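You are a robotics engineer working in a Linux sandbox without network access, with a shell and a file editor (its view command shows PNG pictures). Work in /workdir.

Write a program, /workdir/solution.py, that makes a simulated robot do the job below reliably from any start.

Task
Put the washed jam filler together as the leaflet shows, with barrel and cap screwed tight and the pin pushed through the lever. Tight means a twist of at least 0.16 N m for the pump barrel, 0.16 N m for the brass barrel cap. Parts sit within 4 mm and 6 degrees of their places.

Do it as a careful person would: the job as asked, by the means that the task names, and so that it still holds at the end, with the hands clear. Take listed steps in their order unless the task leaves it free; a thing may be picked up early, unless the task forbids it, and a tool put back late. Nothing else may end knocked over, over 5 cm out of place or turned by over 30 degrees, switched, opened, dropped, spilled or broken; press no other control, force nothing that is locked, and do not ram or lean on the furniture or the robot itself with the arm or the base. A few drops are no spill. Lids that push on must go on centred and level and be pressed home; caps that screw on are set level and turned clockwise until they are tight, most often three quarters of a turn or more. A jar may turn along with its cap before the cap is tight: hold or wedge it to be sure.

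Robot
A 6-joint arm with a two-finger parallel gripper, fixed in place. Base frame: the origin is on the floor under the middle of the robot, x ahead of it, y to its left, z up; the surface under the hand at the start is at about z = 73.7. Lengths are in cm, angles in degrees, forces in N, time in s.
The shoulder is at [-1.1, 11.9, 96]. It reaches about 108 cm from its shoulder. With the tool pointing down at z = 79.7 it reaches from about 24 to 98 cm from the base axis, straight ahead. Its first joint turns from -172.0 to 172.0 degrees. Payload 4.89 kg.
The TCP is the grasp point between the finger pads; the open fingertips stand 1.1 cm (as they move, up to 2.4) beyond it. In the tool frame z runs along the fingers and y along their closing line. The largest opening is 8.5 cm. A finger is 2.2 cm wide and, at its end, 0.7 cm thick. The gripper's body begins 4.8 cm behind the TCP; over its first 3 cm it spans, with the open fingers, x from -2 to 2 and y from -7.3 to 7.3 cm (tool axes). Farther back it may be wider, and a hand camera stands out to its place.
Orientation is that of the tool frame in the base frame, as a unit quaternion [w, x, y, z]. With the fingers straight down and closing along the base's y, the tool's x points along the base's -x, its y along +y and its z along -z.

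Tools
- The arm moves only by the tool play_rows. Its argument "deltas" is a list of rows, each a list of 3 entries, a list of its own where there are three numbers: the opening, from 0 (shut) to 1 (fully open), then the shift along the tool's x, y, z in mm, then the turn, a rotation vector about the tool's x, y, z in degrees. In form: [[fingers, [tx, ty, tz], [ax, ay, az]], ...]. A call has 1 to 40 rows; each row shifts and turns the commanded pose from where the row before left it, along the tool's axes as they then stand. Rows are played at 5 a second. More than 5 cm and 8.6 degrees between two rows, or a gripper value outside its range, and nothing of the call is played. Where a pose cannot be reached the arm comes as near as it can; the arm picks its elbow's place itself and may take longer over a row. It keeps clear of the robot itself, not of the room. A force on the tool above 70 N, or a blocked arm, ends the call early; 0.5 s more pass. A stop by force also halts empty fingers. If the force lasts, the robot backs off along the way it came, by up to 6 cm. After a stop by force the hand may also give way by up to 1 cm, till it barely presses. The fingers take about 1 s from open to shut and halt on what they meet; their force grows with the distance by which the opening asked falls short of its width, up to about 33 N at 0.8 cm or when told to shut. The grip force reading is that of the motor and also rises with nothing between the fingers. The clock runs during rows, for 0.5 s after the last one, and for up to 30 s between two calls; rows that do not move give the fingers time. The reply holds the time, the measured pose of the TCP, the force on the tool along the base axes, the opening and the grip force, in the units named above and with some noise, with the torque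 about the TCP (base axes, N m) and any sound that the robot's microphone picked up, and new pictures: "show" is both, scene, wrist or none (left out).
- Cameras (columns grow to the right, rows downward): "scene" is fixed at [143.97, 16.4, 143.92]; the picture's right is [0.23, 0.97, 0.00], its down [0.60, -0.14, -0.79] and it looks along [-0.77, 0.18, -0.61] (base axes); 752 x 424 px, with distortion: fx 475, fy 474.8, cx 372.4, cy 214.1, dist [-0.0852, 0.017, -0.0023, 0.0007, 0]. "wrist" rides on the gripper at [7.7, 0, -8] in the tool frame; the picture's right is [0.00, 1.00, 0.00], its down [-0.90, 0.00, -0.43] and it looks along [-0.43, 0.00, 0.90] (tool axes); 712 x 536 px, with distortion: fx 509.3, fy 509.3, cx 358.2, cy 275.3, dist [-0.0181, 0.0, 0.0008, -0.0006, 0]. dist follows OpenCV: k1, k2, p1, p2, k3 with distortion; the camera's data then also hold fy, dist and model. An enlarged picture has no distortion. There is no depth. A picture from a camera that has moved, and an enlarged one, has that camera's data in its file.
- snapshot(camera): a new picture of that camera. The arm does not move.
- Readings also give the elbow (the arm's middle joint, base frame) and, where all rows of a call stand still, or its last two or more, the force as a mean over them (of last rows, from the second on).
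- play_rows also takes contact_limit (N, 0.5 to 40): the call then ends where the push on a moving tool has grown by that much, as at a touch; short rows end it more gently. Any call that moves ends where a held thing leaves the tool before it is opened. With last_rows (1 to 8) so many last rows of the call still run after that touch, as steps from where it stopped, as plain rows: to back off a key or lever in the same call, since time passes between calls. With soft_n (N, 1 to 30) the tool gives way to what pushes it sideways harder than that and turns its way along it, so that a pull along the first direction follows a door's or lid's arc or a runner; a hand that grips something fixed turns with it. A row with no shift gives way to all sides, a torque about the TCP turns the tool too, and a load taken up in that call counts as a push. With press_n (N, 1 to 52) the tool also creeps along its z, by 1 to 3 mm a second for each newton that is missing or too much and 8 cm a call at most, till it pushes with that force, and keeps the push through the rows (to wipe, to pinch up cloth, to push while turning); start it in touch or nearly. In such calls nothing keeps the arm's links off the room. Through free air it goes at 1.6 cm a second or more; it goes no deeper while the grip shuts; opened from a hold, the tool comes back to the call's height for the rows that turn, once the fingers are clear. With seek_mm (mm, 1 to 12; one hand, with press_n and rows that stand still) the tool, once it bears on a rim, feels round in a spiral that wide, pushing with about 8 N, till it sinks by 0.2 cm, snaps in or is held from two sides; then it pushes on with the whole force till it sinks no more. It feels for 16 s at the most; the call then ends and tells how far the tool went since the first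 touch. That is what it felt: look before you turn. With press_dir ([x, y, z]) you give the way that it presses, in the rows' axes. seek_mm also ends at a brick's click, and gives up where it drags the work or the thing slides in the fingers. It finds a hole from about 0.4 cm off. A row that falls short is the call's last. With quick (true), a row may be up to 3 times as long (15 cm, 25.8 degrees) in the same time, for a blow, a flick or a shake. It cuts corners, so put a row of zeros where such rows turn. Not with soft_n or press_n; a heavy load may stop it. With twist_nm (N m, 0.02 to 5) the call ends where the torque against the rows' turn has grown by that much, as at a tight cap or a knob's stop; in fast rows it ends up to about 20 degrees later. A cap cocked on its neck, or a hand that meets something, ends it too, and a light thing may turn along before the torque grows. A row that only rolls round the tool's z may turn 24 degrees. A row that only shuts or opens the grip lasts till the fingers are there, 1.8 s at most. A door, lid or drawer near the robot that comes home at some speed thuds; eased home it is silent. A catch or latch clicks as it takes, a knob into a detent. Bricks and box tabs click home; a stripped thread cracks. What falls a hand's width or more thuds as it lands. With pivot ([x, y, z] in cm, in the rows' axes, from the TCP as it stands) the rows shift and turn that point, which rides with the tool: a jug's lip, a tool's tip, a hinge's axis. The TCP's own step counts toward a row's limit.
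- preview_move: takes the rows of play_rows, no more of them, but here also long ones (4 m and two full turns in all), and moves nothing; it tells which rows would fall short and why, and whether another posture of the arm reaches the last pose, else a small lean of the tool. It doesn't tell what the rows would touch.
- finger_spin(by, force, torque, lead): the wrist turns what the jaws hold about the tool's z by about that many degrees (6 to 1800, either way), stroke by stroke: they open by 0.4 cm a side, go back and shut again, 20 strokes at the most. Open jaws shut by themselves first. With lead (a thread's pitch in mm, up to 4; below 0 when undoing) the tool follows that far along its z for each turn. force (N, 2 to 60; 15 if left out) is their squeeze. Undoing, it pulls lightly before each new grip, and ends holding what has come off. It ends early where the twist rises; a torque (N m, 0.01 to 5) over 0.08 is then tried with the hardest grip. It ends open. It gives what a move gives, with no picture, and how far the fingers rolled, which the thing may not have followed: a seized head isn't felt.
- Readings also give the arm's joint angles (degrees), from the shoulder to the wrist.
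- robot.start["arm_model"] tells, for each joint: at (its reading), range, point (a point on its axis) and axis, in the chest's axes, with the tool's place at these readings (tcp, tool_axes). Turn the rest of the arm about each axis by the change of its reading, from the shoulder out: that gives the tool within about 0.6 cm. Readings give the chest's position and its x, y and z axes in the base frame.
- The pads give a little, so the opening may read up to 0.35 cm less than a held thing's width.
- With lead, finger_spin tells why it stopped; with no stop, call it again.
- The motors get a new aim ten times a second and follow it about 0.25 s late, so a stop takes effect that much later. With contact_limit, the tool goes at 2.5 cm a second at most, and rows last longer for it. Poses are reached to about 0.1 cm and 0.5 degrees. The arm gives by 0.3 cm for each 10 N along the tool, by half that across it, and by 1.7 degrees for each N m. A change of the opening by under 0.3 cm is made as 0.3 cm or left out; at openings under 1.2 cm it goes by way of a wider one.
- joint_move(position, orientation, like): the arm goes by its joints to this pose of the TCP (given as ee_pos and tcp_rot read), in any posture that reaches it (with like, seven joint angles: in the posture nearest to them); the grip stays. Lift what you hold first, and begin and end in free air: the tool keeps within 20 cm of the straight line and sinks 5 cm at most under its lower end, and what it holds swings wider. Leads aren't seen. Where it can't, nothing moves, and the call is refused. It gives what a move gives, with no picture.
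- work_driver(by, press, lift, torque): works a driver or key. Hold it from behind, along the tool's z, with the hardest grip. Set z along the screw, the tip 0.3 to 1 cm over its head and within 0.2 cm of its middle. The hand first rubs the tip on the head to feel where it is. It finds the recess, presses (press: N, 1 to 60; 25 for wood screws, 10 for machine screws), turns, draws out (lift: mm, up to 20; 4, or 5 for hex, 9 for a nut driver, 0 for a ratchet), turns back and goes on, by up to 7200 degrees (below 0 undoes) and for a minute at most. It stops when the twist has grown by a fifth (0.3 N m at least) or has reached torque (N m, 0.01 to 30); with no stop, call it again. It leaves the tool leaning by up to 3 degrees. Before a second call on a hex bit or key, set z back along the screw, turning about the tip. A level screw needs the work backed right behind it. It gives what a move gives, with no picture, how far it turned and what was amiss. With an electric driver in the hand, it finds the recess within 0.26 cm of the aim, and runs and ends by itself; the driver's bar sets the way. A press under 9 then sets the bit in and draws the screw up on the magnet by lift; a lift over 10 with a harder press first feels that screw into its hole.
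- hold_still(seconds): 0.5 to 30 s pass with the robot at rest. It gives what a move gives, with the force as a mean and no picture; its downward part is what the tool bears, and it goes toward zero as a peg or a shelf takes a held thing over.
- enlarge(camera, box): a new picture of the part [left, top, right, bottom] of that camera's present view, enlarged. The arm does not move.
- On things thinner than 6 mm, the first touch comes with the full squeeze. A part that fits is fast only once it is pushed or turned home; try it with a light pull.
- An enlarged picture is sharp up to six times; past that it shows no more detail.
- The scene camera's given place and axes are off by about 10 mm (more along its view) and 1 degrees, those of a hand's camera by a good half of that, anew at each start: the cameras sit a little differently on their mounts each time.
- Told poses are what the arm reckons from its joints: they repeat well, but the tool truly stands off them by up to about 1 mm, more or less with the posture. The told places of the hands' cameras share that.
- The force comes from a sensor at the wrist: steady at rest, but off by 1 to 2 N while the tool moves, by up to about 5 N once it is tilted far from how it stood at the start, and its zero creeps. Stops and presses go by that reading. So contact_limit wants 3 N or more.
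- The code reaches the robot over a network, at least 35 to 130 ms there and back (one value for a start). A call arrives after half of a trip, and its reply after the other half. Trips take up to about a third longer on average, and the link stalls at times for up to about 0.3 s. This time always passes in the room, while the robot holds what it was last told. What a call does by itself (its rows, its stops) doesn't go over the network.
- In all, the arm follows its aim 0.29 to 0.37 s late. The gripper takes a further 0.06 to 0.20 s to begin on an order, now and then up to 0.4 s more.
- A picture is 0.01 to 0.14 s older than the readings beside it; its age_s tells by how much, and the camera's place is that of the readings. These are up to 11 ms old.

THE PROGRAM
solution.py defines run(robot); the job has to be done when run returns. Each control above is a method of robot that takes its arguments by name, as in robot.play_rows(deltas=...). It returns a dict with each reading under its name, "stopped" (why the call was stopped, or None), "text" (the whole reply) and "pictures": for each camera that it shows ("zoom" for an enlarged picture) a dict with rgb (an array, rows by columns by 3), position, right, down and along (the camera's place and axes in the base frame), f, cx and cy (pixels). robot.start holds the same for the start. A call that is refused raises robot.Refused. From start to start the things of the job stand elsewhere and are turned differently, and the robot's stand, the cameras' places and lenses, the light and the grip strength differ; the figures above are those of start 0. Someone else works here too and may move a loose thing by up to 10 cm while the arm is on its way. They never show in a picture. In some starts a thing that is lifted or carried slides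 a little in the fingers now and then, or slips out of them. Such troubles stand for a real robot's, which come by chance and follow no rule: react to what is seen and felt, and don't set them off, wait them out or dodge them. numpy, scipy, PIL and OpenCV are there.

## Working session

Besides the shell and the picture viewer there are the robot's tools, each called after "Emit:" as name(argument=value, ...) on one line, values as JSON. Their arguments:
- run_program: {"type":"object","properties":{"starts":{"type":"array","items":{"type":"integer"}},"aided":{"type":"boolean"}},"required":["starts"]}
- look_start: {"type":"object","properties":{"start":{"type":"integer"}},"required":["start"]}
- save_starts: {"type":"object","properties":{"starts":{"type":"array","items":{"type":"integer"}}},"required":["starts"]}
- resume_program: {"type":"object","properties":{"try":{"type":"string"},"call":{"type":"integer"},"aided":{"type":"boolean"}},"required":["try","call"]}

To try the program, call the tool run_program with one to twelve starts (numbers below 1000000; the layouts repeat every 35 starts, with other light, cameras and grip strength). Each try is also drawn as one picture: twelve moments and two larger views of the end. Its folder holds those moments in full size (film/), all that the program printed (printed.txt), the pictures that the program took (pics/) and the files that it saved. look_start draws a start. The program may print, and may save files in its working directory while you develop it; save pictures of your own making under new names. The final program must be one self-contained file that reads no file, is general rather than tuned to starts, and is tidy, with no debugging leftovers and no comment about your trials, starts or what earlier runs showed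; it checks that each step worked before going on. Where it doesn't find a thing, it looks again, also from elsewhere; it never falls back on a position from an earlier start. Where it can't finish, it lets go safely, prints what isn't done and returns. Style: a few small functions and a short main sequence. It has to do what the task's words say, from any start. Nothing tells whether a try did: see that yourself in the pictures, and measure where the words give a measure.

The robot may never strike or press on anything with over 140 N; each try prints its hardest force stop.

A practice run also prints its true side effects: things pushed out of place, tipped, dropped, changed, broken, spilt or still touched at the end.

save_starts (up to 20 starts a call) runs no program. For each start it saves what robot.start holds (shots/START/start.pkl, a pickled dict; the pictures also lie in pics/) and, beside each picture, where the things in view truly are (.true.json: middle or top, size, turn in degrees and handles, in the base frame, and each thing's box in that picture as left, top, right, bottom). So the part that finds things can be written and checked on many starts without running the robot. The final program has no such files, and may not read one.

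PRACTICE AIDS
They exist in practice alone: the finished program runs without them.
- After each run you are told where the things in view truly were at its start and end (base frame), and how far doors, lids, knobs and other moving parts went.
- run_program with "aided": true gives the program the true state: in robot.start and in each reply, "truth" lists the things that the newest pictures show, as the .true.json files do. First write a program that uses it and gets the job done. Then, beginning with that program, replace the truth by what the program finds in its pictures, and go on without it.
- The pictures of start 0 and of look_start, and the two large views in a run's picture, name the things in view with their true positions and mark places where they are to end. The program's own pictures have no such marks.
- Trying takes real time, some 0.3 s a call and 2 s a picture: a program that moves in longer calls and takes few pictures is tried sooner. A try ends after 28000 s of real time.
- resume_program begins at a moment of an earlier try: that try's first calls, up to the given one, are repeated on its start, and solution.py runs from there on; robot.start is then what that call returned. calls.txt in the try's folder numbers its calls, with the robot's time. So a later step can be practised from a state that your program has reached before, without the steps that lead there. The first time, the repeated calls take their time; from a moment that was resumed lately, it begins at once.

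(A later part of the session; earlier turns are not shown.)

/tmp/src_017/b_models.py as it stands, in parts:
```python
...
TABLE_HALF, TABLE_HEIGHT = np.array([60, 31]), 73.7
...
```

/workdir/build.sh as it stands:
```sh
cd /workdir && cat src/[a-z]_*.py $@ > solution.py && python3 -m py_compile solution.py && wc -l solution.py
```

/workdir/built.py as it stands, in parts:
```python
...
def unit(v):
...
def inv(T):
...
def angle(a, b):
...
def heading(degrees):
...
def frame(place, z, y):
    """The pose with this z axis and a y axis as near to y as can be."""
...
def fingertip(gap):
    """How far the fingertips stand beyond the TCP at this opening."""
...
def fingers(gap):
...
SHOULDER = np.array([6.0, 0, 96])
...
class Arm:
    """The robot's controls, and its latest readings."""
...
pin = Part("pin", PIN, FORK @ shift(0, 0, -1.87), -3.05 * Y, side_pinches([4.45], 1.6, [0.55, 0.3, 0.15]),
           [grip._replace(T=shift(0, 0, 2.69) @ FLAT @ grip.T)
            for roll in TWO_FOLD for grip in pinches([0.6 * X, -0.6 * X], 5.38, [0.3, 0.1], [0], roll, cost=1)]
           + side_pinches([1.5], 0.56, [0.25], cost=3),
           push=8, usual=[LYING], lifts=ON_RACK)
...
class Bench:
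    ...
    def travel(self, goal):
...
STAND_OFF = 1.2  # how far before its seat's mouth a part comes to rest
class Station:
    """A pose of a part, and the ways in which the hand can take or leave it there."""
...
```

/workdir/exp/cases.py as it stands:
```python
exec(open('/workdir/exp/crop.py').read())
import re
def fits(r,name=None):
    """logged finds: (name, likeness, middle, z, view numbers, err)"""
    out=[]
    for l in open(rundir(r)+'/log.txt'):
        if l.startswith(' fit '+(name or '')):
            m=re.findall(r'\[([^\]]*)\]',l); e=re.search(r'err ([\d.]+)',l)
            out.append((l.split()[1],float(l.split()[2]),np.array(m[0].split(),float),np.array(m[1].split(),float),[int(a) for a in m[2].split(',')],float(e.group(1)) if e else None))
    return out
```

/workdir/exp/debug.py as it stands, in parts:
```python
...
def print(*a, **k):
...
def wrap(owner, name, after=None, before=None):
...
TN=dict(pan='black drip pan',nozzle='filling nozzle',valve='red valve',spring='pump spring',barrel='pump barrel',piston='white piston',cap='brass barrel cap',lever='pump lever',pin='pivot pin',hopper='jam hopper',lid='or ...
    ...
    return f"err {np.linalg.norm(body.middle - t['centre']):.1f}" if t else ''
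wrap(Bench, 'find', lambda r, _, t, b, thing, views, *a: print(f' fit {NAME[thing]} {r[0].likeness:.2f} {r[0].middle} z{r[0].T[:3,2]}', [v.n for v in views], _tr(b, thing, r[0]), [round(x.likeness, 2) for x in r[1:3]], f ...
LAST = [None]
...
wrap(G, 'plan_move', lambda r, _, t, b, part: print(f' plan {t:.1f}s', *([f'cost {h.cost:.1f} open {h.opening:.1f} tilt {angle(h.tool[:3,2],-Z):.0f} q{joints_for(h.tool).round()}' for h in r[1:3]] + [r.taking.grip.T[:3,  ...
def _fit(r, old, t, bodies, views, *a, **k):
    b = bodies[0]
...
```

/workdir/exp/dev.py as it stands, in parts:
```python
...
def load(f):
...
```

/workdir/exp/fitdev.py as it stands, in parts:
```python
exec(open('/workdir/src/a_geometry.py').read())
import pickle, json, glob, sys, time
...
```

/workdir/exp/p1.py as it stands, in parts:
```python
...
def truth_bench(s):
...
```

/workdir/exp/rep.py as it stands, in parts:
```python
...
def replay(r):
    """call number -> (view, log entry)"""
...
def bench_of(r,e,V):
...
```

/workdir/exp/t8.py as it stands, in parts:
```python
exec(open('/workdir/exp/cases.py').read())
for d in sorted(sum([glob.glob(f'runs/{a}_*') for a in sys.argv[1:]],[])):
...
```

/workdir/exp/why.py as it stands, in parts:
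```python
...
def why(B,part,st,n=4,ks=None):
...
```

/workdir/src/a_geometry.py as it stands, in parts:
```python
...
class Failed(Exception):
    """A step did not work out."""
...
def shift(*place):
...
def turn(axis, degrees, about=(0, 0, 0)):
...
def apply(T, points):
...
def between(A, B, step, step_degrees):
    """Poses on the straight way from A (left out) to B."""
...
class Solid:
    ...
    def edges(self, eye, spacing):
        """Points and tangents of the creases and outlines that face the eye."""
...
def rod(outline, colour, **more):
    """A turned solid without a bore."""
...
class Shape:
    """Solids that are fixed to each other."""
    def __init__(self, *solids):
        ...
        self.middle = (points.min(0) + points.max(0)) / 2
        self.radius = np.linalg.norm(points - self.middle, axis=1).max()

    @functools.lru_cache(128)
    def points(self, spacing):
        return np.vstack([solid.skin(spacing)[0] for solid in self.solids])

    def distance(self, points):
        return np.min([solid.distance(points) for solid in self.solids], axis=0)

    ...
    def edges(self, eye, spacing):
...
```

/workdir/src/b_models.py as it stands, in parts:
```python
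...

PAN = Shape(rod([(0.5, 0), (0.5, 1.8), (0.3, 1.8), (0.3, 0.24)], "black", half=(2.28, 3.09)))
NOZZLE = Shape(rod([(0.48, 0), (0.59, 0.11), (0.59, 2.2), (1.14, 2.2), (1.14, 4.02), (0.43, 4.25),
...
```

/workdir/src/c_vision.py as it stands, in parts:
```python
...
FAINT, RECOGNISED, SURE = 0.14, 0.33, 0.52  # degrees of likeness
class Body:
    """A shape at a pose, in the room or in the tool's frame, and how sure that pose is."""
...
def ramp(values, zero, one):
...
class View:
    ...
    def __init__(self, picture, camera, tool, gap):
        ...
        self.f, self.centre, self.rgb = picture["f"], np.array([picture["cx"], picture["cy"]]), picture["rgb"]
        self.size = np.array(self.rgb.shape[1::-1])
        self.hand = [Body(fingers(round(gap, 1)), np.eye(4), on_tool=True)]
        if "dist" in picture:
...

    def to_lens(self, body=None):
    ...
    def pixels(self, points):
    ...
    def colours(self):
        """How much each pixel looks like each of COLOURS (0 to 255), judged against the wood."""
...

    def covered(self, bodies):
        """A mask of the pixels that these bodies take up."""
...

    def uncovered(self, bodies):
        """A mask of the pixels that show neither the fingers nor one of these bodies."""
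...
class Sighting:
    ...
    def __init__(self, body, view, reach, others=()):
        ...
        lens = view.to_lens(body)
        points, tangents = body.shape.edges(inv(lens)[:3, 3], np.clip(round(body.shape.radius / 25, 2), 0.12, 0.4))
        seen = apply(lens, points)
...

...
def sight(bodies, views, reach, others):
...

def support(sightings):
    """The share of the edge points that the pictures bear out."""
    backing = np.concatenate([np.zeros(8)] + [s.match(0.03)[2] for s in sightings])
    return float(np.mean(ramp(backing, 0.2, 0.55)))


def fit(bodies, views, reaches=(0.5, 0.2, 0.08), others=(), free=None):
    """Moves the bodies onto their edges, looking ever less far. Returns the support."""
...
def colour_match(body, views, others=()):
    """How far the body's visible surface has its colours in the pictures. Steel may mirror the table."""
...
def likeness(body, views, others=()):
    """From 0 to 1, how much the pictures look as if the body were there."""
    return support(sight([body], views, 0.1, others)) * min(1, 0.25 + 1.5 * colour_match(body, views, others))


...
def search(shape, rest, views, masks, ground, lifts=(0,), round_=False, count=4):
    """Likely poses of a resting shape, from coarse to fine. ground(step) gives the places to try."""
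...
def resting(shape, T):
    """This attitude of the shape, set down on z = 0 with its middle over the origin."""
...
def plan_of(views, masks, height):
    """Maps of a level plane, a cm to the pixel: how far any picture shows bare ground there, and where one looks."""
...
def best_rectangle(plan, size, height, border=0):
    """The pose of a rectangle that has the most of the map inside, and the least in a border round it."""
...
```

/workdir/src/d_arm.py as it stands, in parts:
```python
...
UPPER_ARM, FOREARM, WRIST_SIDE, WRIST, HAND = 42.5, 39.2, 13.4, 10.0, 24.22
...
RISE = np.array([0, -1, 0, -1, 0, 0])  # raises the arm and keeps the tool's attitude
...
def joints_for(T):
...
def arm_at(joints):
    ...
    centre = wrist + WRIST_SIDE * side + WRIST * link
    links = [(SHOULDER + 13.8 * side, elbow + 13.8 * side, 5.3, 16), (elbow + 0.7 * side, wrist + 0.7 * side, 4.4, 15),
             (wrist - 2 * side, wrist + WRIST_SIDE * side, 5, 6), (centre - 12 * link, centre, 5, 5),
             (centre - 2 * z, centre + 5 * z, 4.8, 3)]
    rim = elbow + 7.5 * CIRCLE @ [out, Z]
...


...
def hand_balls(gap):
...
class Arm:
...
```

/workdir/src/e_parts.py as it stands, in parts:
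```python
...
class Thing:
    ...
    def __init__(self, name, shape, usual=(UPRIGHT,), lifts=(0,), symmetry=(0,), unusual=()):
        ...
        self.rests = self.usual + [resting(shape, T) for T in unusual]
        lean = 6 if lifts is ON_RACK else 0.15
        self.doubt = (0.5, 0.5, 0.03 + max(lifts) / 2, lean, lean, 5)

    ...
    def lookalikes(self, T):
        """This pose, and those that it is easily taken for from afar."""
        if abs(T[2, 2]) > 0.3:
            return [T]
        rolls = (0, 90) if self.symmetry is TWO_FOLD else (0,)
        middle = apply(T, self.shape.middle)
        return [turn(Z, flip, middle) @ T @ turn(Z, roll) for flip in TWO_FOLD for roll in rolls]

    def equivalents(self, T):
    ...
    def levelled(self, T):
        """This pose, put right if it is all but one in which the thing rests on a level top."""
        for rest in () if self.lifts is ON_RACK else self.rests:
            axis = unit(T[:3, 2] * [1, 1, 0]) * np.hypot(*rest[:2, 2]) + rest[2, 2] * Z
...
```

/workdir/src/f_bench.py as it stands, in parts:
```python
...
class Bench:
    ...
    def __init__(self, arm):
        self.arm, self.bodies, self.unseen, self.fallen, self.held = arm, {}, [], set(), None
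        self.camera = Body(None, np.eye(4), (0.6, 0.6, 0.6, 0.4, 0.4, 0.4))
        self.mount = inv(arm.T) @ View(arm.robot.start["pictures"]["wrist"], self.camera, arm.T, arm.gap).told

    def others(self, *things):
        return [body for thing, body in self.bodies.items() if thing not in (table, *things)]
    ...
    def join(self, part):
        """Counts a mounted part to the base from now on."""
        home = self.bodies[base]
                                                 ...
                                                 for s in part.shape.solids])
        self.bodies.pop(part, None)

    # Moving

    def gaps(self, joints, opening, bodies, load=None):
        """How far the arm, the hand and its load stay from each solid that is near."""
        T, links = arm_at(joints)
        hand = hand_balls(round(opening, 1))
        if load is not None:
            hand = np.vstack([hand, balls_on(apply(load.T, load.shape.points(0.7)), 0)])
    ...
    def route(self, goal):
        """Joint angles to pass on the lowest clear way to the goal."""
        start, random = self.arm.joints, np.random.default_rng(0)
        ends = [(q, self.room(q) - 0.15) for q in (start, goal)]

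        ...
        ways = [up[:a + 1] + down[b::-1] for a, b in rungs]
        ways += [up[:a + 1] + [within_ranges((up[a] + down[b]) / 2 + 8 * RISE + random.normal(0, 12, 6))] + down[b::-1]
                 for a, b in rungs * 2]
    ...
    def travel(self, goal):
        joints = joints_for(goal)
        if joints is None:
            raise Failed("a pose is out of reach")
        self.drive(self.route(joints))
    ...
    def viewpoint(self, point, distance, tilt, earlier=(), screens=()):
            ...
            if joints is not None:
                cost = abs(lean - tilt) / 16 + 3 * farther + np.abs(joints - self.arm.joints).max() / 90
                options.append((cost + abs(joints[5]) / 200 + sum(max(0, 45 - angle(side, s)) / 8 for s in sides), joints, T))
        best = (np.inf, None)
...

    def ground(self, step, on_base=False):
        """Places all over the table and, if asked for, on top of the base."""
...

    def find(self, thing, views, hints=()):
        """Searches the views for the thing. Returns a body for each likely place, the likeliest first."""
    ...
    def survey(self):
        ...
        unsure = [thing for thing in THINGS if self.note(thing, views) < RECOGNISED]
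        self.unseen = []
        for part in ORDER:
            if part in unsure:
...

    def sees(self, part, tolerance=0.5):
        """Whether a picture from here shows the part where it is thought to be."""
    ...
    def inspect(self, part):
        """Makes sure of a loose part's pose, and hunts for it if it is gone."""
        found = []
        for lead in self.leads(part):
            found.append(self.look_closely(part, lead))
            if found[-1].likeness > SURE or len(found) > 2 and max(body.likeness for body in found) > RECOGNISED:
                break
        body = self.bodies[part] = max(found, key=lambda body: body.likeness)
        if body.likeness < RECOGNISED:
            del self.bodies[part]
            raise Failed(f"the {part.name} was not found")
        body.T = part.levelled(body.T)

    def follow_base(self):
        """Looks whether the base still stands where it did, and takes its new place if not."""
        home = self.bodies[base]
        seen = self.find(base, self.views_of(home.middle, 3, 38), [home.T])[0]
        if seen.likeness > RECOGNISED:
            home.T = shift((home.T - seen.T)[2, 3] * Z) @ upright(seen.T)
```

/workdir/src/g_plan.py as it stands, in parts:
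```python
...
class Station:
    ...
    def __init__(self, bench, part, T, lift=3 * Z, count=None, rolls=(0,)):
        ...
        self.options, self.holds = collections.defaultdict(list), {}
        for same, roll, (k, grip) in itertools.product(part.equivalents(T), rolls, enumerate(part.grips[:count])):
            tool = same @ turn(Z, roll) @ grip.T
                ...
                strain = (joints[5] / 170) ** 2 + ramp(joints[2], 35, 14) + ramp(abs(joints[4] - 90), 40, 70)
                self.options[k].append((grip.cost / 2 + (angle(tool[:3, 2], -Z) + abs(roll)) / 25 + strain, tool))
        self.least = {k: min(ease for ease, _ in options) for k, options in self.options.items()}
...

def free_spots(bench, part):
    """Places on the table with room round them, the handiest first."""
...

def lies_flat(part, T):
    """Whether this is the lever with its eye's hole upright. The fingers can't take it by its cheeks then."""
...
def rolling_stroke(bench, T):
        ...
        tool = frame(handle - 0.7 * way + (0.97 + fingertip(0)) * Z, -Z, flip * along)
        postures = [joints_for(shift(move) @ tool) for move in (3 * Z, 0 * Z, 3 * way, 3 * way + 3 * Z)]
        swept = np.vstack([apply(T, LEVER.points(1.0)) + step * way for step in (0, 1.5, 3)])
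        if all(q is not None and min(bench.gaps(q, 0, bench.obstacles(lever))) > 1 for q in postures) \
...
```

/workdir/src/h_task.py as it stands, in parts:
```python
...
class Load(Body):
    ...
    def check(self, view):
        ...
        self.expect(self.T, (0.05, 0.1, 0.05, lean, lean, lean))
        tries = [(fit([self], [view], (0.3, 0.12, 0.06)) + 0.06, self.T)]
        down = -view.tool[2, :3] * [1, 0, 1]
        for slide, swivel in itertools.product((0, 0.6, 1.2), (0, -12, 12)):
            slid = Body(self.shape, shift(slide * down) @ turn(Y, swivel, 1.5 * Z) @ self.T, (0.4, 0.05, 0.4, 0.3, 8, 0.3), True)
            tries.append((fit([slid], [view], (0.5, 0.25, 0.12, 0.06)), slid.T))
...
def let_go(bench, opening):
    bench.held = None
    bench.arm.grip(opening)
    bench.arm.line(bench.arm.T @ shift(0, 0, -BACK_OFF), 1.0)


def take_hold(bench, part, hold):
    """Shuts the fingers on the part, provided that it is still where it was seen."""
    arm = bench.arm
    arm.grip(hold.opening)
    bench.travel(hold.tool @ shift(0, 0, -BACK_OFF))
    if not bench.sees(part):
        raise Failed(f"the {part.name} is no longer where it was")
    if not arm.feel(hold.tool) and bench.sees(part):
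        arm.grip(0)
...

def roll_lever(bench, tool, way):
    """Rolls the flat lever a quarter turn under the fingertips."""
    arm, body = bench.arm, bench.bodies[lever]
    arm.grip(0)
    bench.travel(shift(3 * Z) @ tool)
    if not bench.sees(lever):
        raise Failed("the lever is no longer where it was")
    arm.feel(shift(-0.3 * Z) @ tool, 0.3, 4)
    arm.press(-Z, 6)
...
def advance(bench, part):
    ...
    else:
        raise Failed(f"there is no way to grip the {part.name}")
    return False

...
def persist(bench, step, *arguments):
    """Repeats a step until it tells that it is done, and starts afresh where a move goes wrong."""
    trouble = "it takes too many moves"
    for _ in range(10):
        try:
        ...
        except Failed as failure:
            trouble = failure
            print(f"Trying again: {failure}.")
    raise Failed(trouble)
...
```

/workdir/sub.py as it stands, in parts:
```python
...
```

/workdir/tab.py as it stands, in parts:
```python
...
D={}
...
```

```bash
cd /workdir && rm -rf /tmp/src_019 && cp -r src /tmp/src_019 && cat > /tmp/e1.py <<'E'
import sys; sys.path.insert(0,'/workdir')
from sub import sub
sub('src/b_models.py','''PAN = Shape(rod([(0.5, 0), (0.5, 1.8), (0.3, 1.8), (0.3, 0.24)], "black", half=(2.28, 3.09)))''',
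'''PAN = Shape(rod([(0.21, 0), (0.35, 0.04), (0.45, 0.14), (0.49, 0.28), (0.49, 1.81), (0.29, 1.81), (0.29, 0.2)], "black",
                half=(2.28, 3.08)))''')
sub('src/a_geometry.py','''        self.radius = np.linalg.norm(points - self.middle, axis=1).max()
''','''        self.radius = np.linalg.norm(points - self.middle, axis=1).max()
        self.spacing = np.clip(round(self.radius / 25, 2), 0.12, 0.4)

    @functools.cached_property
    def edge_count(self):
        """How many edge points a free view of it has."""
        return len(self.edges(self.middle + [30, 20, 40], self.spacing)[0])
''')
sub('src/c_vision.py','''np.clip(round(body.shape.radius / 25, 2), 0.12, 0.4))''','''body.shape.spacing)''')
sub('src/c_vision.py','''def support(sightings):
    """The share of the edge points that the pictures bear out."""
    backing = np.concatenate([np.zeros(8)] +''','''def support(sightings, blanks=8):
    """The share of the edge points that the pictures bear out. The blanks count against too few points."""
    backing = np.concatenate([np.zeros(blanks)] +''')
sub('src/c_vision.py','''    return support(sight([body], views, 0.1, others)) * min(1, 0.25 + 1.5 * colour_match(body, views, others))''',
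'''    edges = support(sight([body], views, 0.1, others), body.shape.edge_count * min(len(views), 2) // 4)
    return 1.25 * edges * min(1, 0.25 + 1.5 * colour_match(body, views, others))''')
sub('src/c_vision.py','''        self.size = np.array(self.rgb.shape[1::-1])
''','''        self.size, self.sifted = np.array(self.rgb.shape[1::-1]), False
''')
sub('src/c_vision.py','''    def covered(self, bodies):''','''    def sift(self, old, point):
        """Blanks out what an older view of this point from the same place shows, too."""
        corners = point + 10 * np.array([X, Y, -X, -Y])
        match = cv2.getPerspectiveTransform(*(np.float32(view.pixels(apply(view.to_lens(), corners))) for view in (old, self)))
        before = cv2.warpPerspective(old.rgb, match, self.size, borderMode=cv2.BORDER_REPLICATE)
        ratio = cv2.GaussianBlur(np.log((self.rgb + 40.0) / (before + 40.0)), (0, 0), 1.5)
        change = cv2.GaussianBlur(np.abs(ratio - np.median(ratio, axis=(0, 1))).max(2), (0, 0), 2)
        changed = cv2.dilate(np.uint8(change > 0.06), np.ones((5, 5)))[..., None]
        self.slopes, self.sifted = [slope * changed for slope in self.slopes], True
        self.colours = np.dstack([np.maximum(self.colours[..., :-1], 80) * changed, 255 * (1 - changed)])
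        return self

    def covered(self, bodies):''')
sub('src/d_arm.py','''elbow + 13.8 * side, 5.3, 16), (elbow + 0.7 * side, wrist + 0.7 * side, 4.4, 15),
             (wrist - 2 * side, wrist + WRIST_SIDE * side, 5, 6), (centre - 12 * link, centre, 5, 5),
             (centre - 2 * z, centre + 5 * z, 4.8, 3)]''','''elbow + 13.8 * side, 5.6, 16), (elbow + 0.7 * side, wrist + 0.7 * side, 4.8, 15),
             (wrist - 3.5 * side, wrist + WRIST_SIDE * side, 5.2, 7), (centre - 13.5 * link, centre, 5.1, 6),
             (centre - 3.5 * z, centre + 5 * z, 4.8, 4)]''')
sub('src/e_parts.py','''        if abs(T[2, 2]) > 0.3:
            return [T]
        rolls = (0, 90) if self.symmetry is TWO_FOLD else (0,)
        middle = apply(T, self.shape.middle)
        return [turn(Z, flip, middle) @ T @ turn(Z, roll) for flip in TWO_FOLD for roll in rolls]
''','''        return [T @ turn(X, flip, self.shape.middle) @ turn(Z, roll) for flip in TWO_FOLD for roll in self.rolls]
''')
sub('src/e_parts.py','''        lean = 6 if''','''        self.rolls = (0, 90) if symmetry is TWO_FOLD else (0,)
        self.slants = [resting(shape, turn(Y, pitch) @ turn(Z, roll)) for pitch in range(0, 181, 18) for roll in self.rolls]
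        lean = 6 if''')
sub('src/e_parts.py','''        for rest in () if self.lifts''','''        if self is spring and T[2, 2] < 0:
            T = self.lookalikes(T)[1]
        for rest in () if self.lifts''')
sub('src/f_bench.py','''        self.camera = Body(None''','''        self.base_views, self.setbacks, self.random = [], 0, np.random.default_rng(0)
        self.camera = Body(None''')
sub('src/f_bench.py','''    def others(self, *things):''','''    def whim(self):
        """A chance cost that grows with each setback, so that a choice that failed is not made again and again."""
        return self.random.uniform(0, 0.5 * max(0, self.setbacks - 1))

    def others(self, *things):''')
sub('src/f_bench.py','''        """Counts a mounted part to the base from now on."""''','''        """Counts a mounted part to the base from now on, and notes how the base now looks."""''')
sub('src/f_bench.py','''        self.bodies.pop(part, None)
''','''        self.bodies.pop(part, None)
        self.base_views = self.views_of(home.middle, 3, 40)
''')
sub('src/f_bench.py','''        start, random = self.arm.joints, np.random.default_rng(0)
''','''        start = self.arm.joints
''')
sub('src/f_bench.py','''8 * RISE + random.normal''','''8 * RISE + self.random.normal''')
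sub('src/f_bench.py','''        if joints is None:
            raise Failed("a pose is out of reach")''','''        if joints is None or self.room(joints) < -0.2:
            raise Failed("a pose is out of reach")''')
sub('src/f_bench.py','''np.abs(joints - self.arm.joints).max() / 90
''','''np.abs(joints - self.arm.joints).max() / 90 + self.whim()
''')
s=open('src/f_bench.py').read()
a=s.index('    def ground('); b=s.index('    def find(')
s=s[:a]+'''    def ground(self, step):
        """Places all over the table."""
        x, y = np.meshgrid(*[np.arange(1 - half, half - 1, step) for half in TABLE_HALF])
        return apply(self.bodies[table].T, np.c_[x.ravel(), y.ravel(), np.zeros(x.size)])

    def round_base(self, step):
        """Places on and beside the base, at all heights."""
        return apply(self.bodies[base].T, np.mgrid[-15:11:step, -19:18:step, 0:18:step].reshape(3, -1).T)

    def guesses(self, thing, views):
        """Rough poses in which the views seem to show the thing."""
        if views[0].sifted:
            masks = [view.uncovered([]) for view in views]
            return [T for slant in thing.slants
                    for T in search(thing.shape, slant, views, masks, self.round_base, (-0.5, 0.5), thing.is_round(slant), 2)]
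        masks = [view.uncovered(self.others(thing, rack, stand)) * view.covered([self.bodies[table]]) for view in views]
        if thing is leaflet:
            height = self.bodies[table].T[2, 3]
            bare, seen = plan_of(views, masks, height)
            T = best_rectangle(0.4 * seen - bare, (42, 20), height, border=2)
            return [T @ turn(Z, flip) @ shift(x, 0, 0) for flip in TWO_FOLD for x in (-3, 0, 3)]
        rests, lifts = (thing.rests, ON_RACK) if thing in self.fallen else (thing.usual, thing.lifts)
        return [T for rest in rests for T in search(thing.shape, rest, views, masks, self.ground, lifts, thing.is_round(rest))]

    def refine(self, thing, T, views, doubt=None):
        """The thing fitted to the views from this pose on, with its likeness. A fallen one has to rest on something."""
        others, fallen = self.others(thing), thing in self.fallen
        body = Body(self.bodies[thing].shape if thing in self.bodies else thing.shape, T, doubt or (ASKEW if fallen else thing.doubt))
        fit([body], views, (0.4 + thing.shape.radius / 20, 0.4, 0.15), others)
        body.likeness = likeness(body, views, others)
        if fallen and len(views) > 1:
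            points = apply(body.T, body.shape.points(0.7))
            gap = min(self.distance(points, thing).min(), points[:, 2].min() - self.bodies[table].T[2, 3])
            body.likeness *= 0.6 + 0.4 * ramp(abs(gap), 1, 0.4)
        return body

'''+s[b:]
a=s.index('    def sees('); b=s.index('    def follow_base(')
s=s[:a]+'''    def sees(self, part, tolerance=0.5, likeness=0.7 * RECOGNISED):
        """Whether a picture from here shows the part where it is thought to be."""
        T, view = self.bodies[part].T, self.look()
        seen = self.refine(part, T, [view], (0.4, 0.4, 0.25, 2, 2, 4))
        return seen.likeness > likeness and part.miss(T, seen.T, view) < tolerance

    def leads(self, part):
        """Where to look for a part: where it was last seen, round there and on the base, then all over the table."""
        last, nearby = self.bodies.get(part), []
        if last:
            yield last
        self.fallen.add(part)
        if last:
            nearby += self.find(part, self.views_of(last.middle, 3, 40))
        if part in ORDER:
            news = [self.look_from(old.tool).sift(old, self.bodies[base].T[:3, 3]) for old in self.base_views]
            nearby += self.find(part, news, [self.seat(part)])
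        yield from sorted(nearby, key=lambda body: -body.likeness)[:2]
        for tilt in (16, 32):
            yield from self.find(part, self.sweep(tilt))[:2]

    def look_closely(self, part, body):
        """The part as close views show it at or near this body's place."""
        for count in (2, 3):
            place, screens = body.middle, self.others(part, rack, stand)
            self.bodies[part] = body
            body = self.find(part, self.views_of(place, count, 19 + part.shape.radius, screens), part.lookalikes(body.T))[0]
            centred = np.linalg.norm(body.middle - place) < 3
            if body.likeness < FAINT or body.likeness > SURE and centred:
                break
        body.likeness *= 1 if centred else 0.5
        return body

    def inspect(self, part):
        """Makes sure of a loose part's pose, and hunts for it if it is gone."""
        best = None
        for lead in (lead for lead in self.leads(part) if lead.likeness > FAINT):
            body = self.look_closely(part, lead)
            if body.likeness > (best.likeness if best else RECOGNISED):
                best = body
            if body.likeness > SURE:
                break
        self.bodies.pop(part, None)
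        if best is None:
            raise Failed(f"the {part.name} was not found")
        best.T, self.bodies[part] = part.levelled(best.T), best

'''+s[b:]
open('src/f_bench.py','w').write(s)
sub('src/f_bench.py','''        self.unseen = []
        for part''','''        self.unseen, self.base_views = [], self.views_of(self.bodies[base].middle, 3, 40)
        for part''')
sub('src/f_bench.py','''        seen = self.find(base, self.views_of(home.middle, 3, 38), [home.T])[0]
''','''        self.base_views = self.views_of(home.middle, 3, 40)
        seen = self.find(base, self.base_views, [home.T])[0]
''')
sub('src/g_plan.py','''abs(roll)) / 25 + strain, tool))''','''abs(roll)) / 25 + strain + whims[k], tool))''')
sub('src/g_plan.py','''        for same, roll,''','''        whims = [bench.whim() for _ in part.grips]
        for same, roll,''')
sub('src/h_task.py','''(0.3, 0.12, 0.06)) + 0.06, self.T)]''','''(0.3, 0.12, 0.06)) + 0.11, self.T)]''')
sub('src/h_task.py','''(0.4, 0.05, 0.4, 0.3, 8, 0.3)''','''(0.4, 0.08, 0.4, 0.3, 8, 0.3)''')
sub('src/h_task.py','''    bench.held = None
    bench.arm.grip(opening)
    bench.arm.line(bench.arm.T @ shift(0, 0, -BACK_OFF), 1.0)
''','''    """Opens the fingers and draws them back as far as the arm has room."""
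    arm, bench.held = bench.arm, None
    arm.grip(opening)

    def has_room(T):
        joints = joints_for(T)
        return joints is not None and min(bench.gaps(joints, None, bench.obstacles())) > 0

    arm.follow(list(itertools.takewhile(has_room, between(arm.T, arm.T @ shift(0, 0, -BACK_OFF), 0.7, 6))))
''')
sub('src/f_bench.py','''        """How far the arm, the hand and its load stay from each solid that is near."""
        T, links = arm_at(joints)
        hand = hand_balls(round(opening, 1))
''','''        """How far the arm, the hand (unless the opening is None) and its load stay from each solid that is near."""
        T, links = arm_at(joints)
        hand = links[:0] if opening is None else hand_balls(round(opening, 1))
''')
sub('src/h_task.py','''    if not arm.feel(hold.tool) and bench.sees(part):''','''    if not arm.feel(hold.tool) and bench.sees(part, 0.7, FAINT):''')
sub('src/h_task.py','''    trouble = "it takes too many moves"
    for _ in range(10):''','''    trouble, bench.setbacks = "it takes too many moves", 0
    for _ in range(14):''')
sub('src/h_task.py','''            trouble = failure
''','''            trouble, bench.setbacks = failure, bench.setbacks + 1
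''')
E
python3 /tmp/e1.py && ./build.sh exp/debug.py && cat p1.sh exp/p1.py | head -50
```

```text
1795 solution.py
export OMP_NUM_THREADS=1 OPENBLAS_NUM_THREADS=1; (python3 exp/p1.py 0 1 2 3 4 5 6 7 8 9 > /tmp/a.txt 2>&1 &  python3 exp/p1.py 10 11 12 13 14 15 16 17 18 19 > /tmp/b.txt 2>&1; wait); cat /tmp/a.txt /tmp/b.txt
exec(open('exp/dev.py').read())
def truth_bench(s):
    class R: start=pickle.load(open(f'shots/{s}/start.pkl','rb'))
    B=Bench(Arm(R)); z=D[s][TN['base']]['foot_top_z'][0]
    B.bodies[table]=Body(TABLE,find_table([View(R.start['pictures']['scene'],Body(None,np.eye(4)),B.arm.T,8.5)],z))
    for n,tn in TN.items():
        t=D[s].get(tn); th=globals()[n]
        if not t: continue
        A=turn(Z,t['yaw'])
        if n in('pin','nozzle'): A=turn(Z,t['yaw']-90)@LYING
        if n in('barrel','lever'): A=A@LYING@turn(Z,90*(n=='lever' and t['tilt']>60))
        if n=='hopper' and t['tilt']>30: A=turn(Z,t['yaw']-90)@turn(Y,63)
        T=shift(t['centre'][:2],z+(0 if t['foot_top_z'][0]<z+.3 else t['foot_top_z'][0]-z))@resting(th.shape,A)
        B.bodies[th]=Body(th.shape,T)
    return B
if __name__=='__main__':
  for s in map(int,sys.argv[1:]):
    B=truth_bench(s); print('\n',s,end=': ')
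    for part in [pan, nozzle, valve, spring, barrel, piston, cap, lever, pin, hopper, lid]:
        t=time.time()
        m=plan_move(B,part); note=''
        if lies_flat(part,B.bodies[part].T): note='flat%s '%bool(rolling_stroke(B,B.bodies[part].T))
        if not m and leaflet in B.bodies:
            T=leaflet_aside(B,part)
            if T is not None:
                c=Station(B,leaflet,B.bodies[leaflet].T,.5*Z).move_to(Station(B,leaflet,T,.5*Z))[0]
                note+=f'LEAF{(inv(B.bodies[leaflet].T)@T)[:2,3].round()} c{c:.1f}'; B.bodies[leaflet].T=T; m=plan_move(B,part)
        if not m: print(part.name,f'{time.time()-t:.0f}s FAILED',note,end=' | ')
        elif part is not barrel and (m.cost>4 or note) or time.time()-t>6: print(part.name,f'{time.time()-t:.0f}s', *[f'c{h.cost:.1f} t{angle(h.tool[:3,2],-Z):.0f}' for h in m[1:3]], 'STOP' if m.stopover is not None else '',note,end=' | ',flush=True)
        B.join(part)
```

```bash
cd /workdir && cat > /tmp/e2.py <<'E'
import sys; sys.path.insert(0,'/workdir')
from sub import sub
sub('src/f_bench.py','''        best = None
        for lead in (lead for lead in self.leads(part) if lead.likeness > FAINT):
            body = self.look_closely(part, lead)
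            if body.likeness > (best.likeness if best else RECOGNISED):
                best = body
            if body.likeness > SURE:
                break
        self.bodies.pop(part, None)
        if best is None:
            raise Failed(f"the {part.name} was not found")
        best.T, self.bodies[part] = part.levelled(best.T), best
''','''        found = []
        for lead in (lead for lead in self.leads(part) if lead.likeness > FAINT):
            found.append(self.look_closely(part, lead))
            self.bodies[part] = max(found, key=lambda body: body.likeness)
            if found[-1].likeness > SURE:
                break
        if not found or self.bodies[part].likeness < RECOGNISED:
            raise Failed(f"the {part.name} was not found")
        self.bodies[part].T = part.levelled(self.bodies[part].T)
''')
sub('exp/p1.py','''B=Bench(Arm(R)); z=''','''B=Bench(Arm(R)); B.views_of=lambda *a: []; z=''')
E
python3 /tmp/e2.py; cat > exp/reg.py <<'E'
exec(open('/workdir/exp/cases.py').read())
out=[]
for r in sys.argv[1:]:
    V,E=replay(r); keys=sorted(E); seen=collections.Counter()
    for name,lk,mid,z,ns,err in fits(r):
        th=globals()[name]
        if len(ns)>3 or th not in ORDER or err is None: continue
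        key=(name,len(ns),tuple((mid/2).round())); seen[key]+=1
        if seen[key]>(2 if len(ns)==1 else 1): continue
        e=E[ns[-1]]; B=bench_of('',e,V); B.views_of=lambda *a: []; B.fallen={globals()[k] for k in e['fallen']}
        for p in ORDER[:ORDER.index(th)]: B.join(p)
        vs=[V[n] for n in ns]
        if th not in B.bodies: continue
        T=B.bodies[th].T; place=B.bodies[th].middle
        if len(ns)==1: b=B.refine(th,T,vs,(0.4, 0.4, 0.25, 2, 2, 4)); extra=th.miss(T,b.T,vs[0])
        else: b=B.find(th,vs,th.lookalikes(T))[0]; extra=np.linalg.norm(b.middle-place)
        t=e['truth'][TN[name]]
        out.append((r,name,ns,lk,err,b.likeness,np.linalg.norm(b.middle-t['centre']),extra,angle(z,b.T[:3,2]),th in B.fallen))
        for n in list(V): 
            if n<ns[0]: del V[n]
    pickle.dump([o for o in out if o[0]==r],open(f'/tmp/reg_{r}.pkl','wb'))
E
export OMP_NUM_THREADS=1 OPENBLAS_NUM_THREADS=1; (python3 exp/reg.py 019_start{6,9,10,15} > /tmp/a.txt 2>&1 & python3 exp/reg.py 019_start{11,13,17} > /tmp/b.txt 2>&1; wait); tail -n 3 /tmp/a.txt /tmp/b.txt
cat > exp/regs.py <<'E'
import pickle,glob,collections,numpy as np
O=sum([pickle.load(open(f,'rb')) for f in sorted(glob.glob('/tmp/reg_*.pkl'))],[])
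for single in (0,1):
  G=collections.defaultdict(lambda:([],[],[]))
  for r,name,ns,lk,err,l2,e2,extra,da,fallen in O:
    if (len(ns)==1)==single:
        G[name][0 if e2<1 else 1 if extra<(3,.5)[single] else 2].append(round(l2*100))
        if e2<1 and (err<1 and da>10 or single and extra>.25): print('  ',r,name,ns,f'{lk} -> {l2:.2f} turned {da:.0f} {extra:.2f}')
  for k,v in G.items(): print(single,k,'true',sorted(v[0])[:8],'false centred',sorted(v[1])[::-1][:8],'off',sorted(v[2])[::-1][:8])
E
python3 exp/regs.py
```

```text
==> /tmp/a.txt <==

==> /tmp/b.txt <==
   019_start11 pan [60, 62] 0.87 -> 0.81 turned 179 0.12
   019_start11 pan [79, 81] 0.81 -> 0.91 turned 180 0.30
   019_start11 pan [98, 100] 0.65 -> 0.61 turned 179 0.18
   019_start15 pan [50, 52, 54] 0.85 -> 0.83 turned 177 8.56
   019_start15 pan [56, 58] 0.89 -> 0.83 turned 178 0.11
   019_start15 pan [75, 77] 0.82 -> 0.77 turned 179 0.11
   019_start6 pan [57, 59] 0.89 -> 0.87 turned 177 0.08
   019_start6 pan [77, 79] 0.81 -> 0.78 turned 180 0.17
   019_start6 pan [93, 95, 97] 0.78 -> 0.80 turned 178 2.96
   019_start6 pan [99, 101] 0.83 -> 0.90 turned 176 0.12
   019_start6 pan [122, 124, 126] 0.6 -> 0.67 turned 179 0.04
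   019_start9 spring [126, 128] 0.76 -> 0.80 turned 180 0.13
0 pan true [50, 61, 67, 77, 78, 80, 81, 81] false centred [40] off []
0 nozzle true [55, 61, 63, 67, 71, 74, 77, 78] false centred [39, 39, 35, 35, 34, 33, 32, 29] off [39, 35, 34, 34, 33, 33, 33, 32]
0 cap true [81, 86, 91] false centred [] off []
0 valve true [18, 19, 56, 68, 71, 71, 77, 82] false centred [] off [12, 9]
0 spring true [44, 47, 62, 66, 77, 78, 79, 80] false centred [57, 54, 35, 34, 34, 30] off [57, 54, 52, 51, 51, 50, 49, 46]
0 barrel true [67, 71, 73, 73, 73, 74, 74, 77] false centred [] off []
0 piston true [77, 84, 84, 90, 91] false centred [38, 36, 34, 31, 29, 28, 28, 28] off [41, 41, 39, 39, 35, 34, 32, 31]
0 lever true [78] false centred [] off []
0 pin true [64, 68, 70] false centred [] off []
0 hopper true [83, 85, 90] false centred [] off []
   019_start10 nozzle [60] 0.72 -> 0.82 turned 10 0.07
   019_start9 nozzle [72] 0.62 -> 0.82 turned 18 0.05
1 pan true [25, 27, 36, 37, 55, 57, 60, 64] false centred [] off []
1 nozzle true [71, 72, 73, 73, 76, 77, 79, 79] false centred [18, 18] off [12, 10]
1 valve true [75, 78, 78, 78, 78, 79, 80, 81] false centred [] off []
1 spring true [74, 77, 77, 79, 81, 83, 83, 84] false centred [32, 32, 12, 9, 7, 5, 4, 1] off []
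1 barrel true [53, 65, 66, 67, 67, 70, 73, 73] false centred [] off []
1 piston true [64, 86, 89, 90, 91, 92, 92, 93] false centred [24, 23, 17, 16, 12, 10, 6, 6] off []
1 cap true [77, 79, 80, 81, 81, 81] false centred [] off []
1 lever true [71, 78, 82] false centred [] off []
1 pin true [59, 70, 71, 74, 76] false centred [] off []
1 hopper true [22, 38, 66, 78] false centred [] off []
```

```bash
cd /workdir && python3 - <<'E'
import pickle,glob
O=sum([pickle.load(open(f,'rb')) for f in sorted(glob.glob('/tmp/reg_*.pkl'))],[])
for o in O:
    if len(o[2])>1 and o[6]<1 and o[5]<.57: print(o[:5],round(o[5],2),round(o[6],2),round(o[7],1),o[9])
E
sh p1.sh
```

```text
('019_start11', 'valve', [158, 160], 0.18, 1.0) 0.18 0.99 3.8 False
('019_start11', 'valve', [162, 164, 166], 0.19, 1.2) 0.19 0.93 0.1 False
('019_start11', 'valve', [168, 170, 172], 0.52, 0.0) 0.56 0.04 1.0 True
('019_start13', 'spring', [159, 161], 0.66, 38.4) 0.44 0.6 16.9 True
('019_start13', 'spring', [193, 195, 197], 0.55, 18.2) 0.47 0.73 25.1 True
('019_start17', 'nozzle', [73, 75], 0.53, 0.1) 0.55 0.12 0.8 False
('019_start6', 'pan', [118, 120], 0.5, 0.2) 0.5 0.23 0.1 False

 0: 
 1: cap 1s c2.1 t24 c1.8 t24 STOP  | 
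 2: 
 3: nozzle 2s c3.3 t10 c1.0 t0   | pin 4s c3.7 t40 c0.8 t0 STOP  | 
 4: 
 5: lever 2s c2.1 t8 c0.9 t0  LEAF[ 6. -9.] c3.1 | pin 5s c2.3 t30 c1.0 t0 STOP  | 
 6: 
 7: 
 8: pin 7s c3.3 t30 c2.1 t28 STOP LEAF[10. -6.] c5.2 | 
 9: 
 10: 
 11: pin 5s c2.6 t30 c0.9 t0 STOP  | 
 12: lever 1s c1.7 t28 c1.5 t28 STOP flatFalse  | pin 2s FAILED  | 
 13: 
 14: nozzle 4s c2.7 t17 c1.5 t14   | lever 1s c3.8 t21 c1.3 t14  LEAF[ 2. -3.] c4.0 | pin 2s c5.3 t40 c1.8 t28   | 
 15: 
 16: nozzle 3s c3.7 t20 c1.2 t0   | 
 17: pin 3s c2.9 t30 c1.8 t28   | 
 18: lever 1s c0.7 t0 c0.2 t0 STOP flatTrue  | 
 19: lever 0s c2.8 t29 c1.7 t28   | pin 9s c3.8 t30 c0.8 t0 STOP  | 
```

```bash
cd /workdir && cat exp/why.py | head -30; python3 - <<'E'
import sys; sys.path.insert(0,'/workdir')
from tab import D
for k in ('pivot pin','pump lever','green drying rack','jam filler base','jam filler leaflet'): print(k,{a:b for a,b in D[12][k].items() if a in('centre','yaw','tilt')})
E
```

```text
__name__='x'
exec(open('/workdir/exp/p1.py').read())
def why(B,part,st,n=4,ks=None):
    res=[]; names={id(b):t.name for t,b in B.bodies.items()}
    for k,o in st.options.items():
        if ks and k not in ks: continue
        for e,tool in o:
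            g=part.grips[k]; r=[]; op=max(g.width+.7,1.5)
            for nm,P,w in (('shut',tool,g.width),('at',tool,op),('lift',shift(st.lift)@tool,g.width),('lift2',shift(st.lift/2)@tool,g.width),('back',tool@shift(0,0,-5),op),('back2',tool@shift(0,0,-2),op)):
                qq=joints_for(P)
                for b in B.obstacles(part)+[Body(part.shape,st.T)]*(nm=='at'): r.append((-9 if qq is None else round(float(min(B.gaps(qq,w,[b]))),2),nm,names.get(id(b),'self/ped')))
            res.append((min(r),round(angle(tool[:3,2],-Z)),k,round(e,1),joints_for(tool).round()))
    res.sort(key=lambda r:-r[0][0]); print(part.name,len(res))
    for r in res[:n]: print('    ',*r)
pivot pin {'centre': [55.4, 85.2, 74.8], 'yaw': 71.0, 'tilt': 11}
pump lever {'centre': [69.7, 78.1, 75.3], 'yaw': -156.0, 'tilt': 92}Traceback (most recent call last):
  File "<stdin>", line 3, in <module>
KeyError: 'green drying rack'
```

```bash
cd /workdir && cat > /tmp/t.py <<'E'
exec(open('/workdir/exp/why.py').read())
B=truth_bench(12)
for p in ORDER[:8]: B.join(p)
why(B,pin,Station(B,pin,B.bodies[pin].T))
out = B.bodies[base].T[:3, :3] @ (pin.out + STAND_OFF * unit(pin.out))
why(B,pin,Station(B,pin,B.seat(pin),out,pin.seating))
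print(list(D[12]))
E
python3 /tmp/t.py; grep -h "plan\|==" runs/018_start12/log.txt | head; grep " fit " runs/018_start12/log.txt | head -16 | cut -c1-70
```

```text
pin 292
     (0.04, 'at', 'table') 24 64 3.2 [ 47.  79.  22. 114.  69.  66.]
     (0.04, 'at', 'table') 24 65 3.5 [  47.   79.   22.  114.   69. -114.]
     (0.02, 'at', 'table') 20 36 2.0 [ 49.  77.  26. 122.  83.  69.]
     (0.02, 'at', 'table') 20 37 2.2 [  49.   77.   26.  122.   83. -111.]
pin 453
     (0.36, 'at', 'self/ped') 14 22 1.0 [ 50.  34.  82. 126.  82. -36.]
     (0.36, 'at', 'self/ped') 17 22 1.1 [ 47.  36.  77. 117.  73. -38.]
     (0.36, 'at', 'self/ped') 24 22 1.4 [ 44.  38.  72. 107.  66. -41.]
     (0.36, 'at', 'self/ped') 33 22 1.8 [ 42.  42.  66.  97.  59. -44.]
['jam filler base', 'black drip pan', 'filling nozzle', 'red valve', 'pump spring', 'white piston', 'pump lever', 'pivot pin', 'jam hopper', 'orange hopper lid', 'pump barrel', 'brass barrel cap', 'green hopper stand']
== pan after call 30
 plan 0.1s cost 0.2 open 7.6 tilt 0 q[ 69.  33. 109. 141.  90. -21.] cost 0.8 open 7.6 tilt 0 q[ 60.  54.  65. 119.  90. -27.] [-0.   -0.    2.49] 
 plan 0.8s cost 1.1 open 8.5 tilt 0 q[ 62.  39.  98. 137.  90.  65.] cost 1.1 open 8.5 tilt 0 q[ 90.  47.  82. 129.  90.  90.] [-0.    0.    2.06] stopover
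 plan 0.8s cost 1.1 open 8.5 tilt 0 q[ 62.  39.  98. 137.  90.  65.] cost 1.1 open 8.5 tilt 0 q[ 90.  47.  82. 129.  90.  90.] [-0.    0.    2.06] stopover
 plan 0.7s cost 1.1 open 8.5 tilt 0 q[ 62.  39.  98. 137.  90.  65.] cost 1.1 open 8.5 tilt 0 q[ 90.  47.  82. 129.  90.  90.] [-0.    0.    2.06] stopover
 plan 0.8s cost 1.1 open 8.5 tilt 0 q[ 62.  39.  98. 137.  90.  65.] cost 1.1 open 8.5 tilt 0 q[ 90.  47.  82. 129.  90.  90.] [-0.    0.    2.06] stopover
 plan 0.8s cost 1.1 open 8.5 tilt 0 q[ 62.  39.  98. 136.  90.  65.] cost 1.1 open 8.5 tilt 0 q[ 90.  47.  82. 129.  90.  90.] [-0.    0.    2.06] stopover
 plan 0.8s cost 1.1 open 8.5 tilt 0 q[ 62.  39.  98. 136.  90.  65.] cost 1.1 open 8.5 tilt 0 q[ 90.  47.  82. 129.  90.  90.] [-0.    0.    2.06] stopover
 plan 0.9s cost 1.1 open 8.5 tilt 1 q[ 62.  39.  98. 136.  90.  65.] cost 1.1 open 8.5 tilt 0 q[ 90.  47.  82. 129.  90.  90.] [-0.    0.    2.06] stopover
 plan 0.8s cost 1.1 open 8.5 tilt 1 q[ 62.  39.  98. 136.  90.  65.] cost 1.1 open 8.5 tilt 0 q[ 90.  47.  82. 129.  90.  90.] [-0.    0.    2.06] stopover
 fit base 0.74 [34.76 65.46 83.26] z[ 0. -0.  1.] [2, 4, 6, 8, 10, 12,
 fit leaflet 0.83 [ 7.84 41.51 87.28] z[ 0.   -0.01  1.  ] [2, 4, 6, 8
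 fit rack 0.73 [60.94 73.06 75.58] z[-0. -0.  1.] [2, 4, 6, 8, 10, 12,
 fit hopper 0.78 [53.83 41.83 80.17] z[0. 0. 1.] [2, 4, 6, 8, 10, 12, 
 fit stand 0.90 [54.71 55.93 74.97] z[-0. -0.  1.] [2, 4, 6, 8, 10, 12
 fit lid 0.89 [77.66 44.86 75.92] z[0. 0. 1.] [2, 4, 6, 8, 10, 12, 14,
 fit cap 0.84 [ 7.35 83.01 75.06] z[0. 0. 1.] [2, 4, 6, 8, 10, 12, 14,
 fit pan 0.66 [14.43 58.19 75.  ] z[-0.  0.  1.] [2, 4, 6, 8, 10, 12, 
 fit valve 0.77 [ 9.75 74.59 75.83] z[0. 0. 1.] [2, 4, 6, 8, 10, 12, 1
 fit lever 0.64 [69.37 78.08 75.49] z[-0.91 -0.42  0.06] [2, 4, 6, 8, 
 fit pin 0.52 [55.1  85.   75.29] z[ 0.96 -0.25 -0.11] [2, 4, 6, 8, 10
 fit piston 0.75 [14.64 85.06 77.07] z[-0. -0.  1.] [2, 4, 6, 8, 10, 1
 fit barrel 0.55 [18.72 72.7  76.61] z[-0.91  0.41 -0.  ] [2, 4, 6, 8,
 fit nozzle 0.29 [51.99 84.32 78.45] z[ 0.99 -0.1   0.03] [2, 4, 6, 8,
 fit spring 0.82 [ 5.57 65.92 75.98] z[ 0. -0.  1.] [2, 4, 6, 8, 10, 1
 fit pan 0.64 [14.43 58.25 75.04] z[0. 0. 1.] [32, 34]
```

```bash
cd /workdir && cat > /tmp/e3.py <<'E'
import sys; sys.path.insert(0,'/workdir')
from sub import sub
s=open('src/g_plan.py').read()
a=s.index('def free_spots('); b=s.index('def lies_flat(')
s=s[:a]+'''def unhandiness(bench, part, places):
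    """How cramped, near the table's edge or hard to reach each place is for a part."""
    inside = np.min(TABLE_HALF - np.abs(apply(inv(bench.bodies[table].T), places)[:, :2]), axis=1)
    room = np.minimum(inside, bench.distance(places, part))
    stretch = np.abs(np.linalg.norm((places - SHOULDER)[:, :2], axis=1) - 68)
    return np.maximum(0, 12 - room) + np.maximum(0, stretch - 10) / 3 + 99 * (room < part.shape.radius + 0.5)


def free_spots(bench, part):
    """Places on the table with room round them, the handiest first."""
    places = bench.ground(3)
    cost = unhandiness(bench, part, places) + np.linalg.norm(places - bench.bodies[part].middle, axis=1) / 12
    for _ in range(4):
        best = np.argmin(cost)
        if cost[best] < 99:
            yield places[best]
        cost[np.linalg.norm(places - places[best], axis=1) < 10] = 99


def is_clear(bench, part, tool, way, margin):
    """Whether the shut hand can come down to this pose, go this way and rise, touching nothing but the part."""
    postures = [joints_for(shift(move) @ tool) for move in (3 * Z, 0 * Z, way / 2, way, way + 3 * Z)]
    return all(q is not None and min(bench.gaps(q, 0, bench.obstacles(part))) > margin for q in postures)


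def shoving_stroke(bench, part):
    """Where the shut fingertips come down beside a part that can't be gripped, and which way they shove it."""
    body = bench.bodies[part]
    points, ways = apply(body.T, part.shape.points(0.7)), np.array([heading(a) for a in range(0, 360, 10)])
    outward = unit((body.middle - SHOULDER) * [1, 1, 0])
    for way in ways[np.argsort(unhandiness(bench, part, body.middle + 4 * ways) + [bench.whim() for _ in ways])[:22]]:
        if bench.distance(np.vstack([points + 0.4 * Z + step * way for step in (1, 2, 3, 4)]), part).min() < -0.15:
            continue
        in_line = points[np.abs((points - body.middle) @ np.cross(Z, way)) < 1.5]
        behind = body.middle + (np.min((in_line - body.middle) @ way) - 1.8) * way
        for slant, yaw in itertools.product((0, 0.4, 0.9), range(0, 360, 45)):
            tool = frame(behind, slant * outward - Z, apply(turn(Z, yaw), way)) @ shift(0, 0, -fingertip(0))
            tool = shift((points[:, 2].min() + 0.35 - apply(tool, fingers(0).points(0.4))[:, 2].min()) * Z) @ tool
            if is_clear(bench, part, tool, 5 * way, 0.2) and min(bench.gaps(joints_for(tool), 0, [body])) > 0.2:
                return tool, way
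    return None


'''+s[b:]
open('src/g_plan.py','w').write(s)
sub('src/g_plan.py','''        postures = [joints_for(shift(move) @ tool) for move in (3 * Z, 0 * Z, 3 * way, 3 * way + 3 * Z)]
''','')
sub('src/g_plan.py','''        if all(q is not None and min(bench.gaps(q, 0, bench.obstacles(lever))) > 1 for q in postures) \\
                and bench.distance''','''        if is_clear(bench, lever, tool, 3 * way, 1) and bench.distance''')
sub('src/h_task.py','''def roll_lever(bench, tool, way):
    """Rolls the flat lever a quarter turn under the fingertips."""
    arm, body = bench.arm, bench.bodies[lever]
    arm.grip(0)
    bench.travel(shift(3 * Z) @ tool)
    if not bench.sees(lever):
        raise Failed("the lever is no longer where it was")
''','''def shove(bench, part, tool, way):
    arm, body = bench.arm, bench.bodies[part]
    approach(bench, part, shift(3 * Z) @ tool, 0)
    if not arm.feel(tool):
        arm.feel(shift(5 * way) @ tool)
        body.T = shift(4 * way) @ body.T
    arm.line(shift(3 * Z) @ arm.T, 0.5)


def roll_lever(bench, tool, way):
    """Rolls the flat lever a quarter turn under the fingertips."""
    arm, body = bench.arm, bench.bodies[lever]
    approach(bench, lever, shift(3 * Z) @ tool, 0)
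''')
sub('src/h_task.py','''def take_hold(bench, part, hold):
    """Shuts the fingers on the part, provided that it is still where it was seen."""
    arm = bench.arm
    arm.grip(hold.opening)
    bench.travel(hold.tool @ shift(0, 0, -BACK_OFF))
    if not bench.sees(part):
        raise Failed(f"the {part.name} is no longer where it was")
''','''def approach(bench, part, tool, opening):
    """Brings the hand to a pose close by the part, and makes sure that the part is still there."""
    bench.arm.grip(opening)
    bench.travel(tool)
    if not bench.sees(part):
        raise Failed(f"the {part.name} is no longer where it was")


def take_hold(bench, part, hold):
    arm = bench.arm
    approach(bench, part, hold.tool @ shift(0, 0, -BACK_OFF), hold.opening)
''')
sub('src/h_task.py','''    else:
        raise Failed(f"there is no way to grip''','''    elif stroke := shoving_stroke(bench, part):
        shove(bench, part, *stroke)
    else:
        raise Failed(f"there is no way to grip''')
sub('exp/debug.py','''def _fit(r,''','''wrap(G, 'shoving_stroke', lambda r, _, t, b, part: print(' SHOVE', r and r[1]))
def _fit(r,''')
sub('exp/debug.py','''[v.n for v in views], _tr''','''[v.n for v in views], 'sifted' * views[0].sifted, _tr''')
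E
python3 /tmp/e3.py; cat > /tmp/t.py <<'E'
exec(open('/workdir/exp/why.py').read())
B=truth_bench(12)
for p in ORDER[:8]: B.join(p)
t=time.time(); tool,way=shoving_stroke(B,pin); print(way,tool[:3,2],time.time()-t)
B.bodies[pin].T=shift(4*way)@B.bodies[pin].T; m=plan_move(B,pin); print(m and m.cost)
E
python3 /tmp/t.py; cat sm.sh; ./build.sh exp/debug.py exp/faults.py
```

```text
# summary of runs: sm.sh 018
for r in /workdir/runs/$1_start*; do echo "## $(basename $r)"; grep -E "^==|DROP|leant|Not tidied|Trying|Failed|Stopped|SLID|seek_mm|stopover|NONE|ound:|Error" $r/log.txt | sed -E 's/ after call / /; s/^ *(#[0-9]+).*seek_mm.*g[0-9.]+\/[0-9.]+ /\1 SEEK /; s/^ plan.*(stopover|NONE).*/\1/; s/^ *(#[0-9]+).*leant.*up to ([0-9]+).*/\1 LEANT \2/; /it was dropped/d; s/^ *held.*SLID/SLID/; s/Trying again: the //; s/is no longer where it was/gone/' | cut -c1-110 | uniq -c | sed -E 's/^ *1 //; s/^ *([0-9]+) /\1x /; s/== //' | tr '\n' '|'; echo; done
1852 solution.py
Traceback (most recent call last):
  File "/tmp/t.py", line 4, in <module>
    t=time.time(); tool,way=shoving_stroke(B,pin); print(way,tool[:3,2],time.time()-t)
                   ^^^^^^^^
TypeError: cannot unpack non-iterable NoneType object
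```

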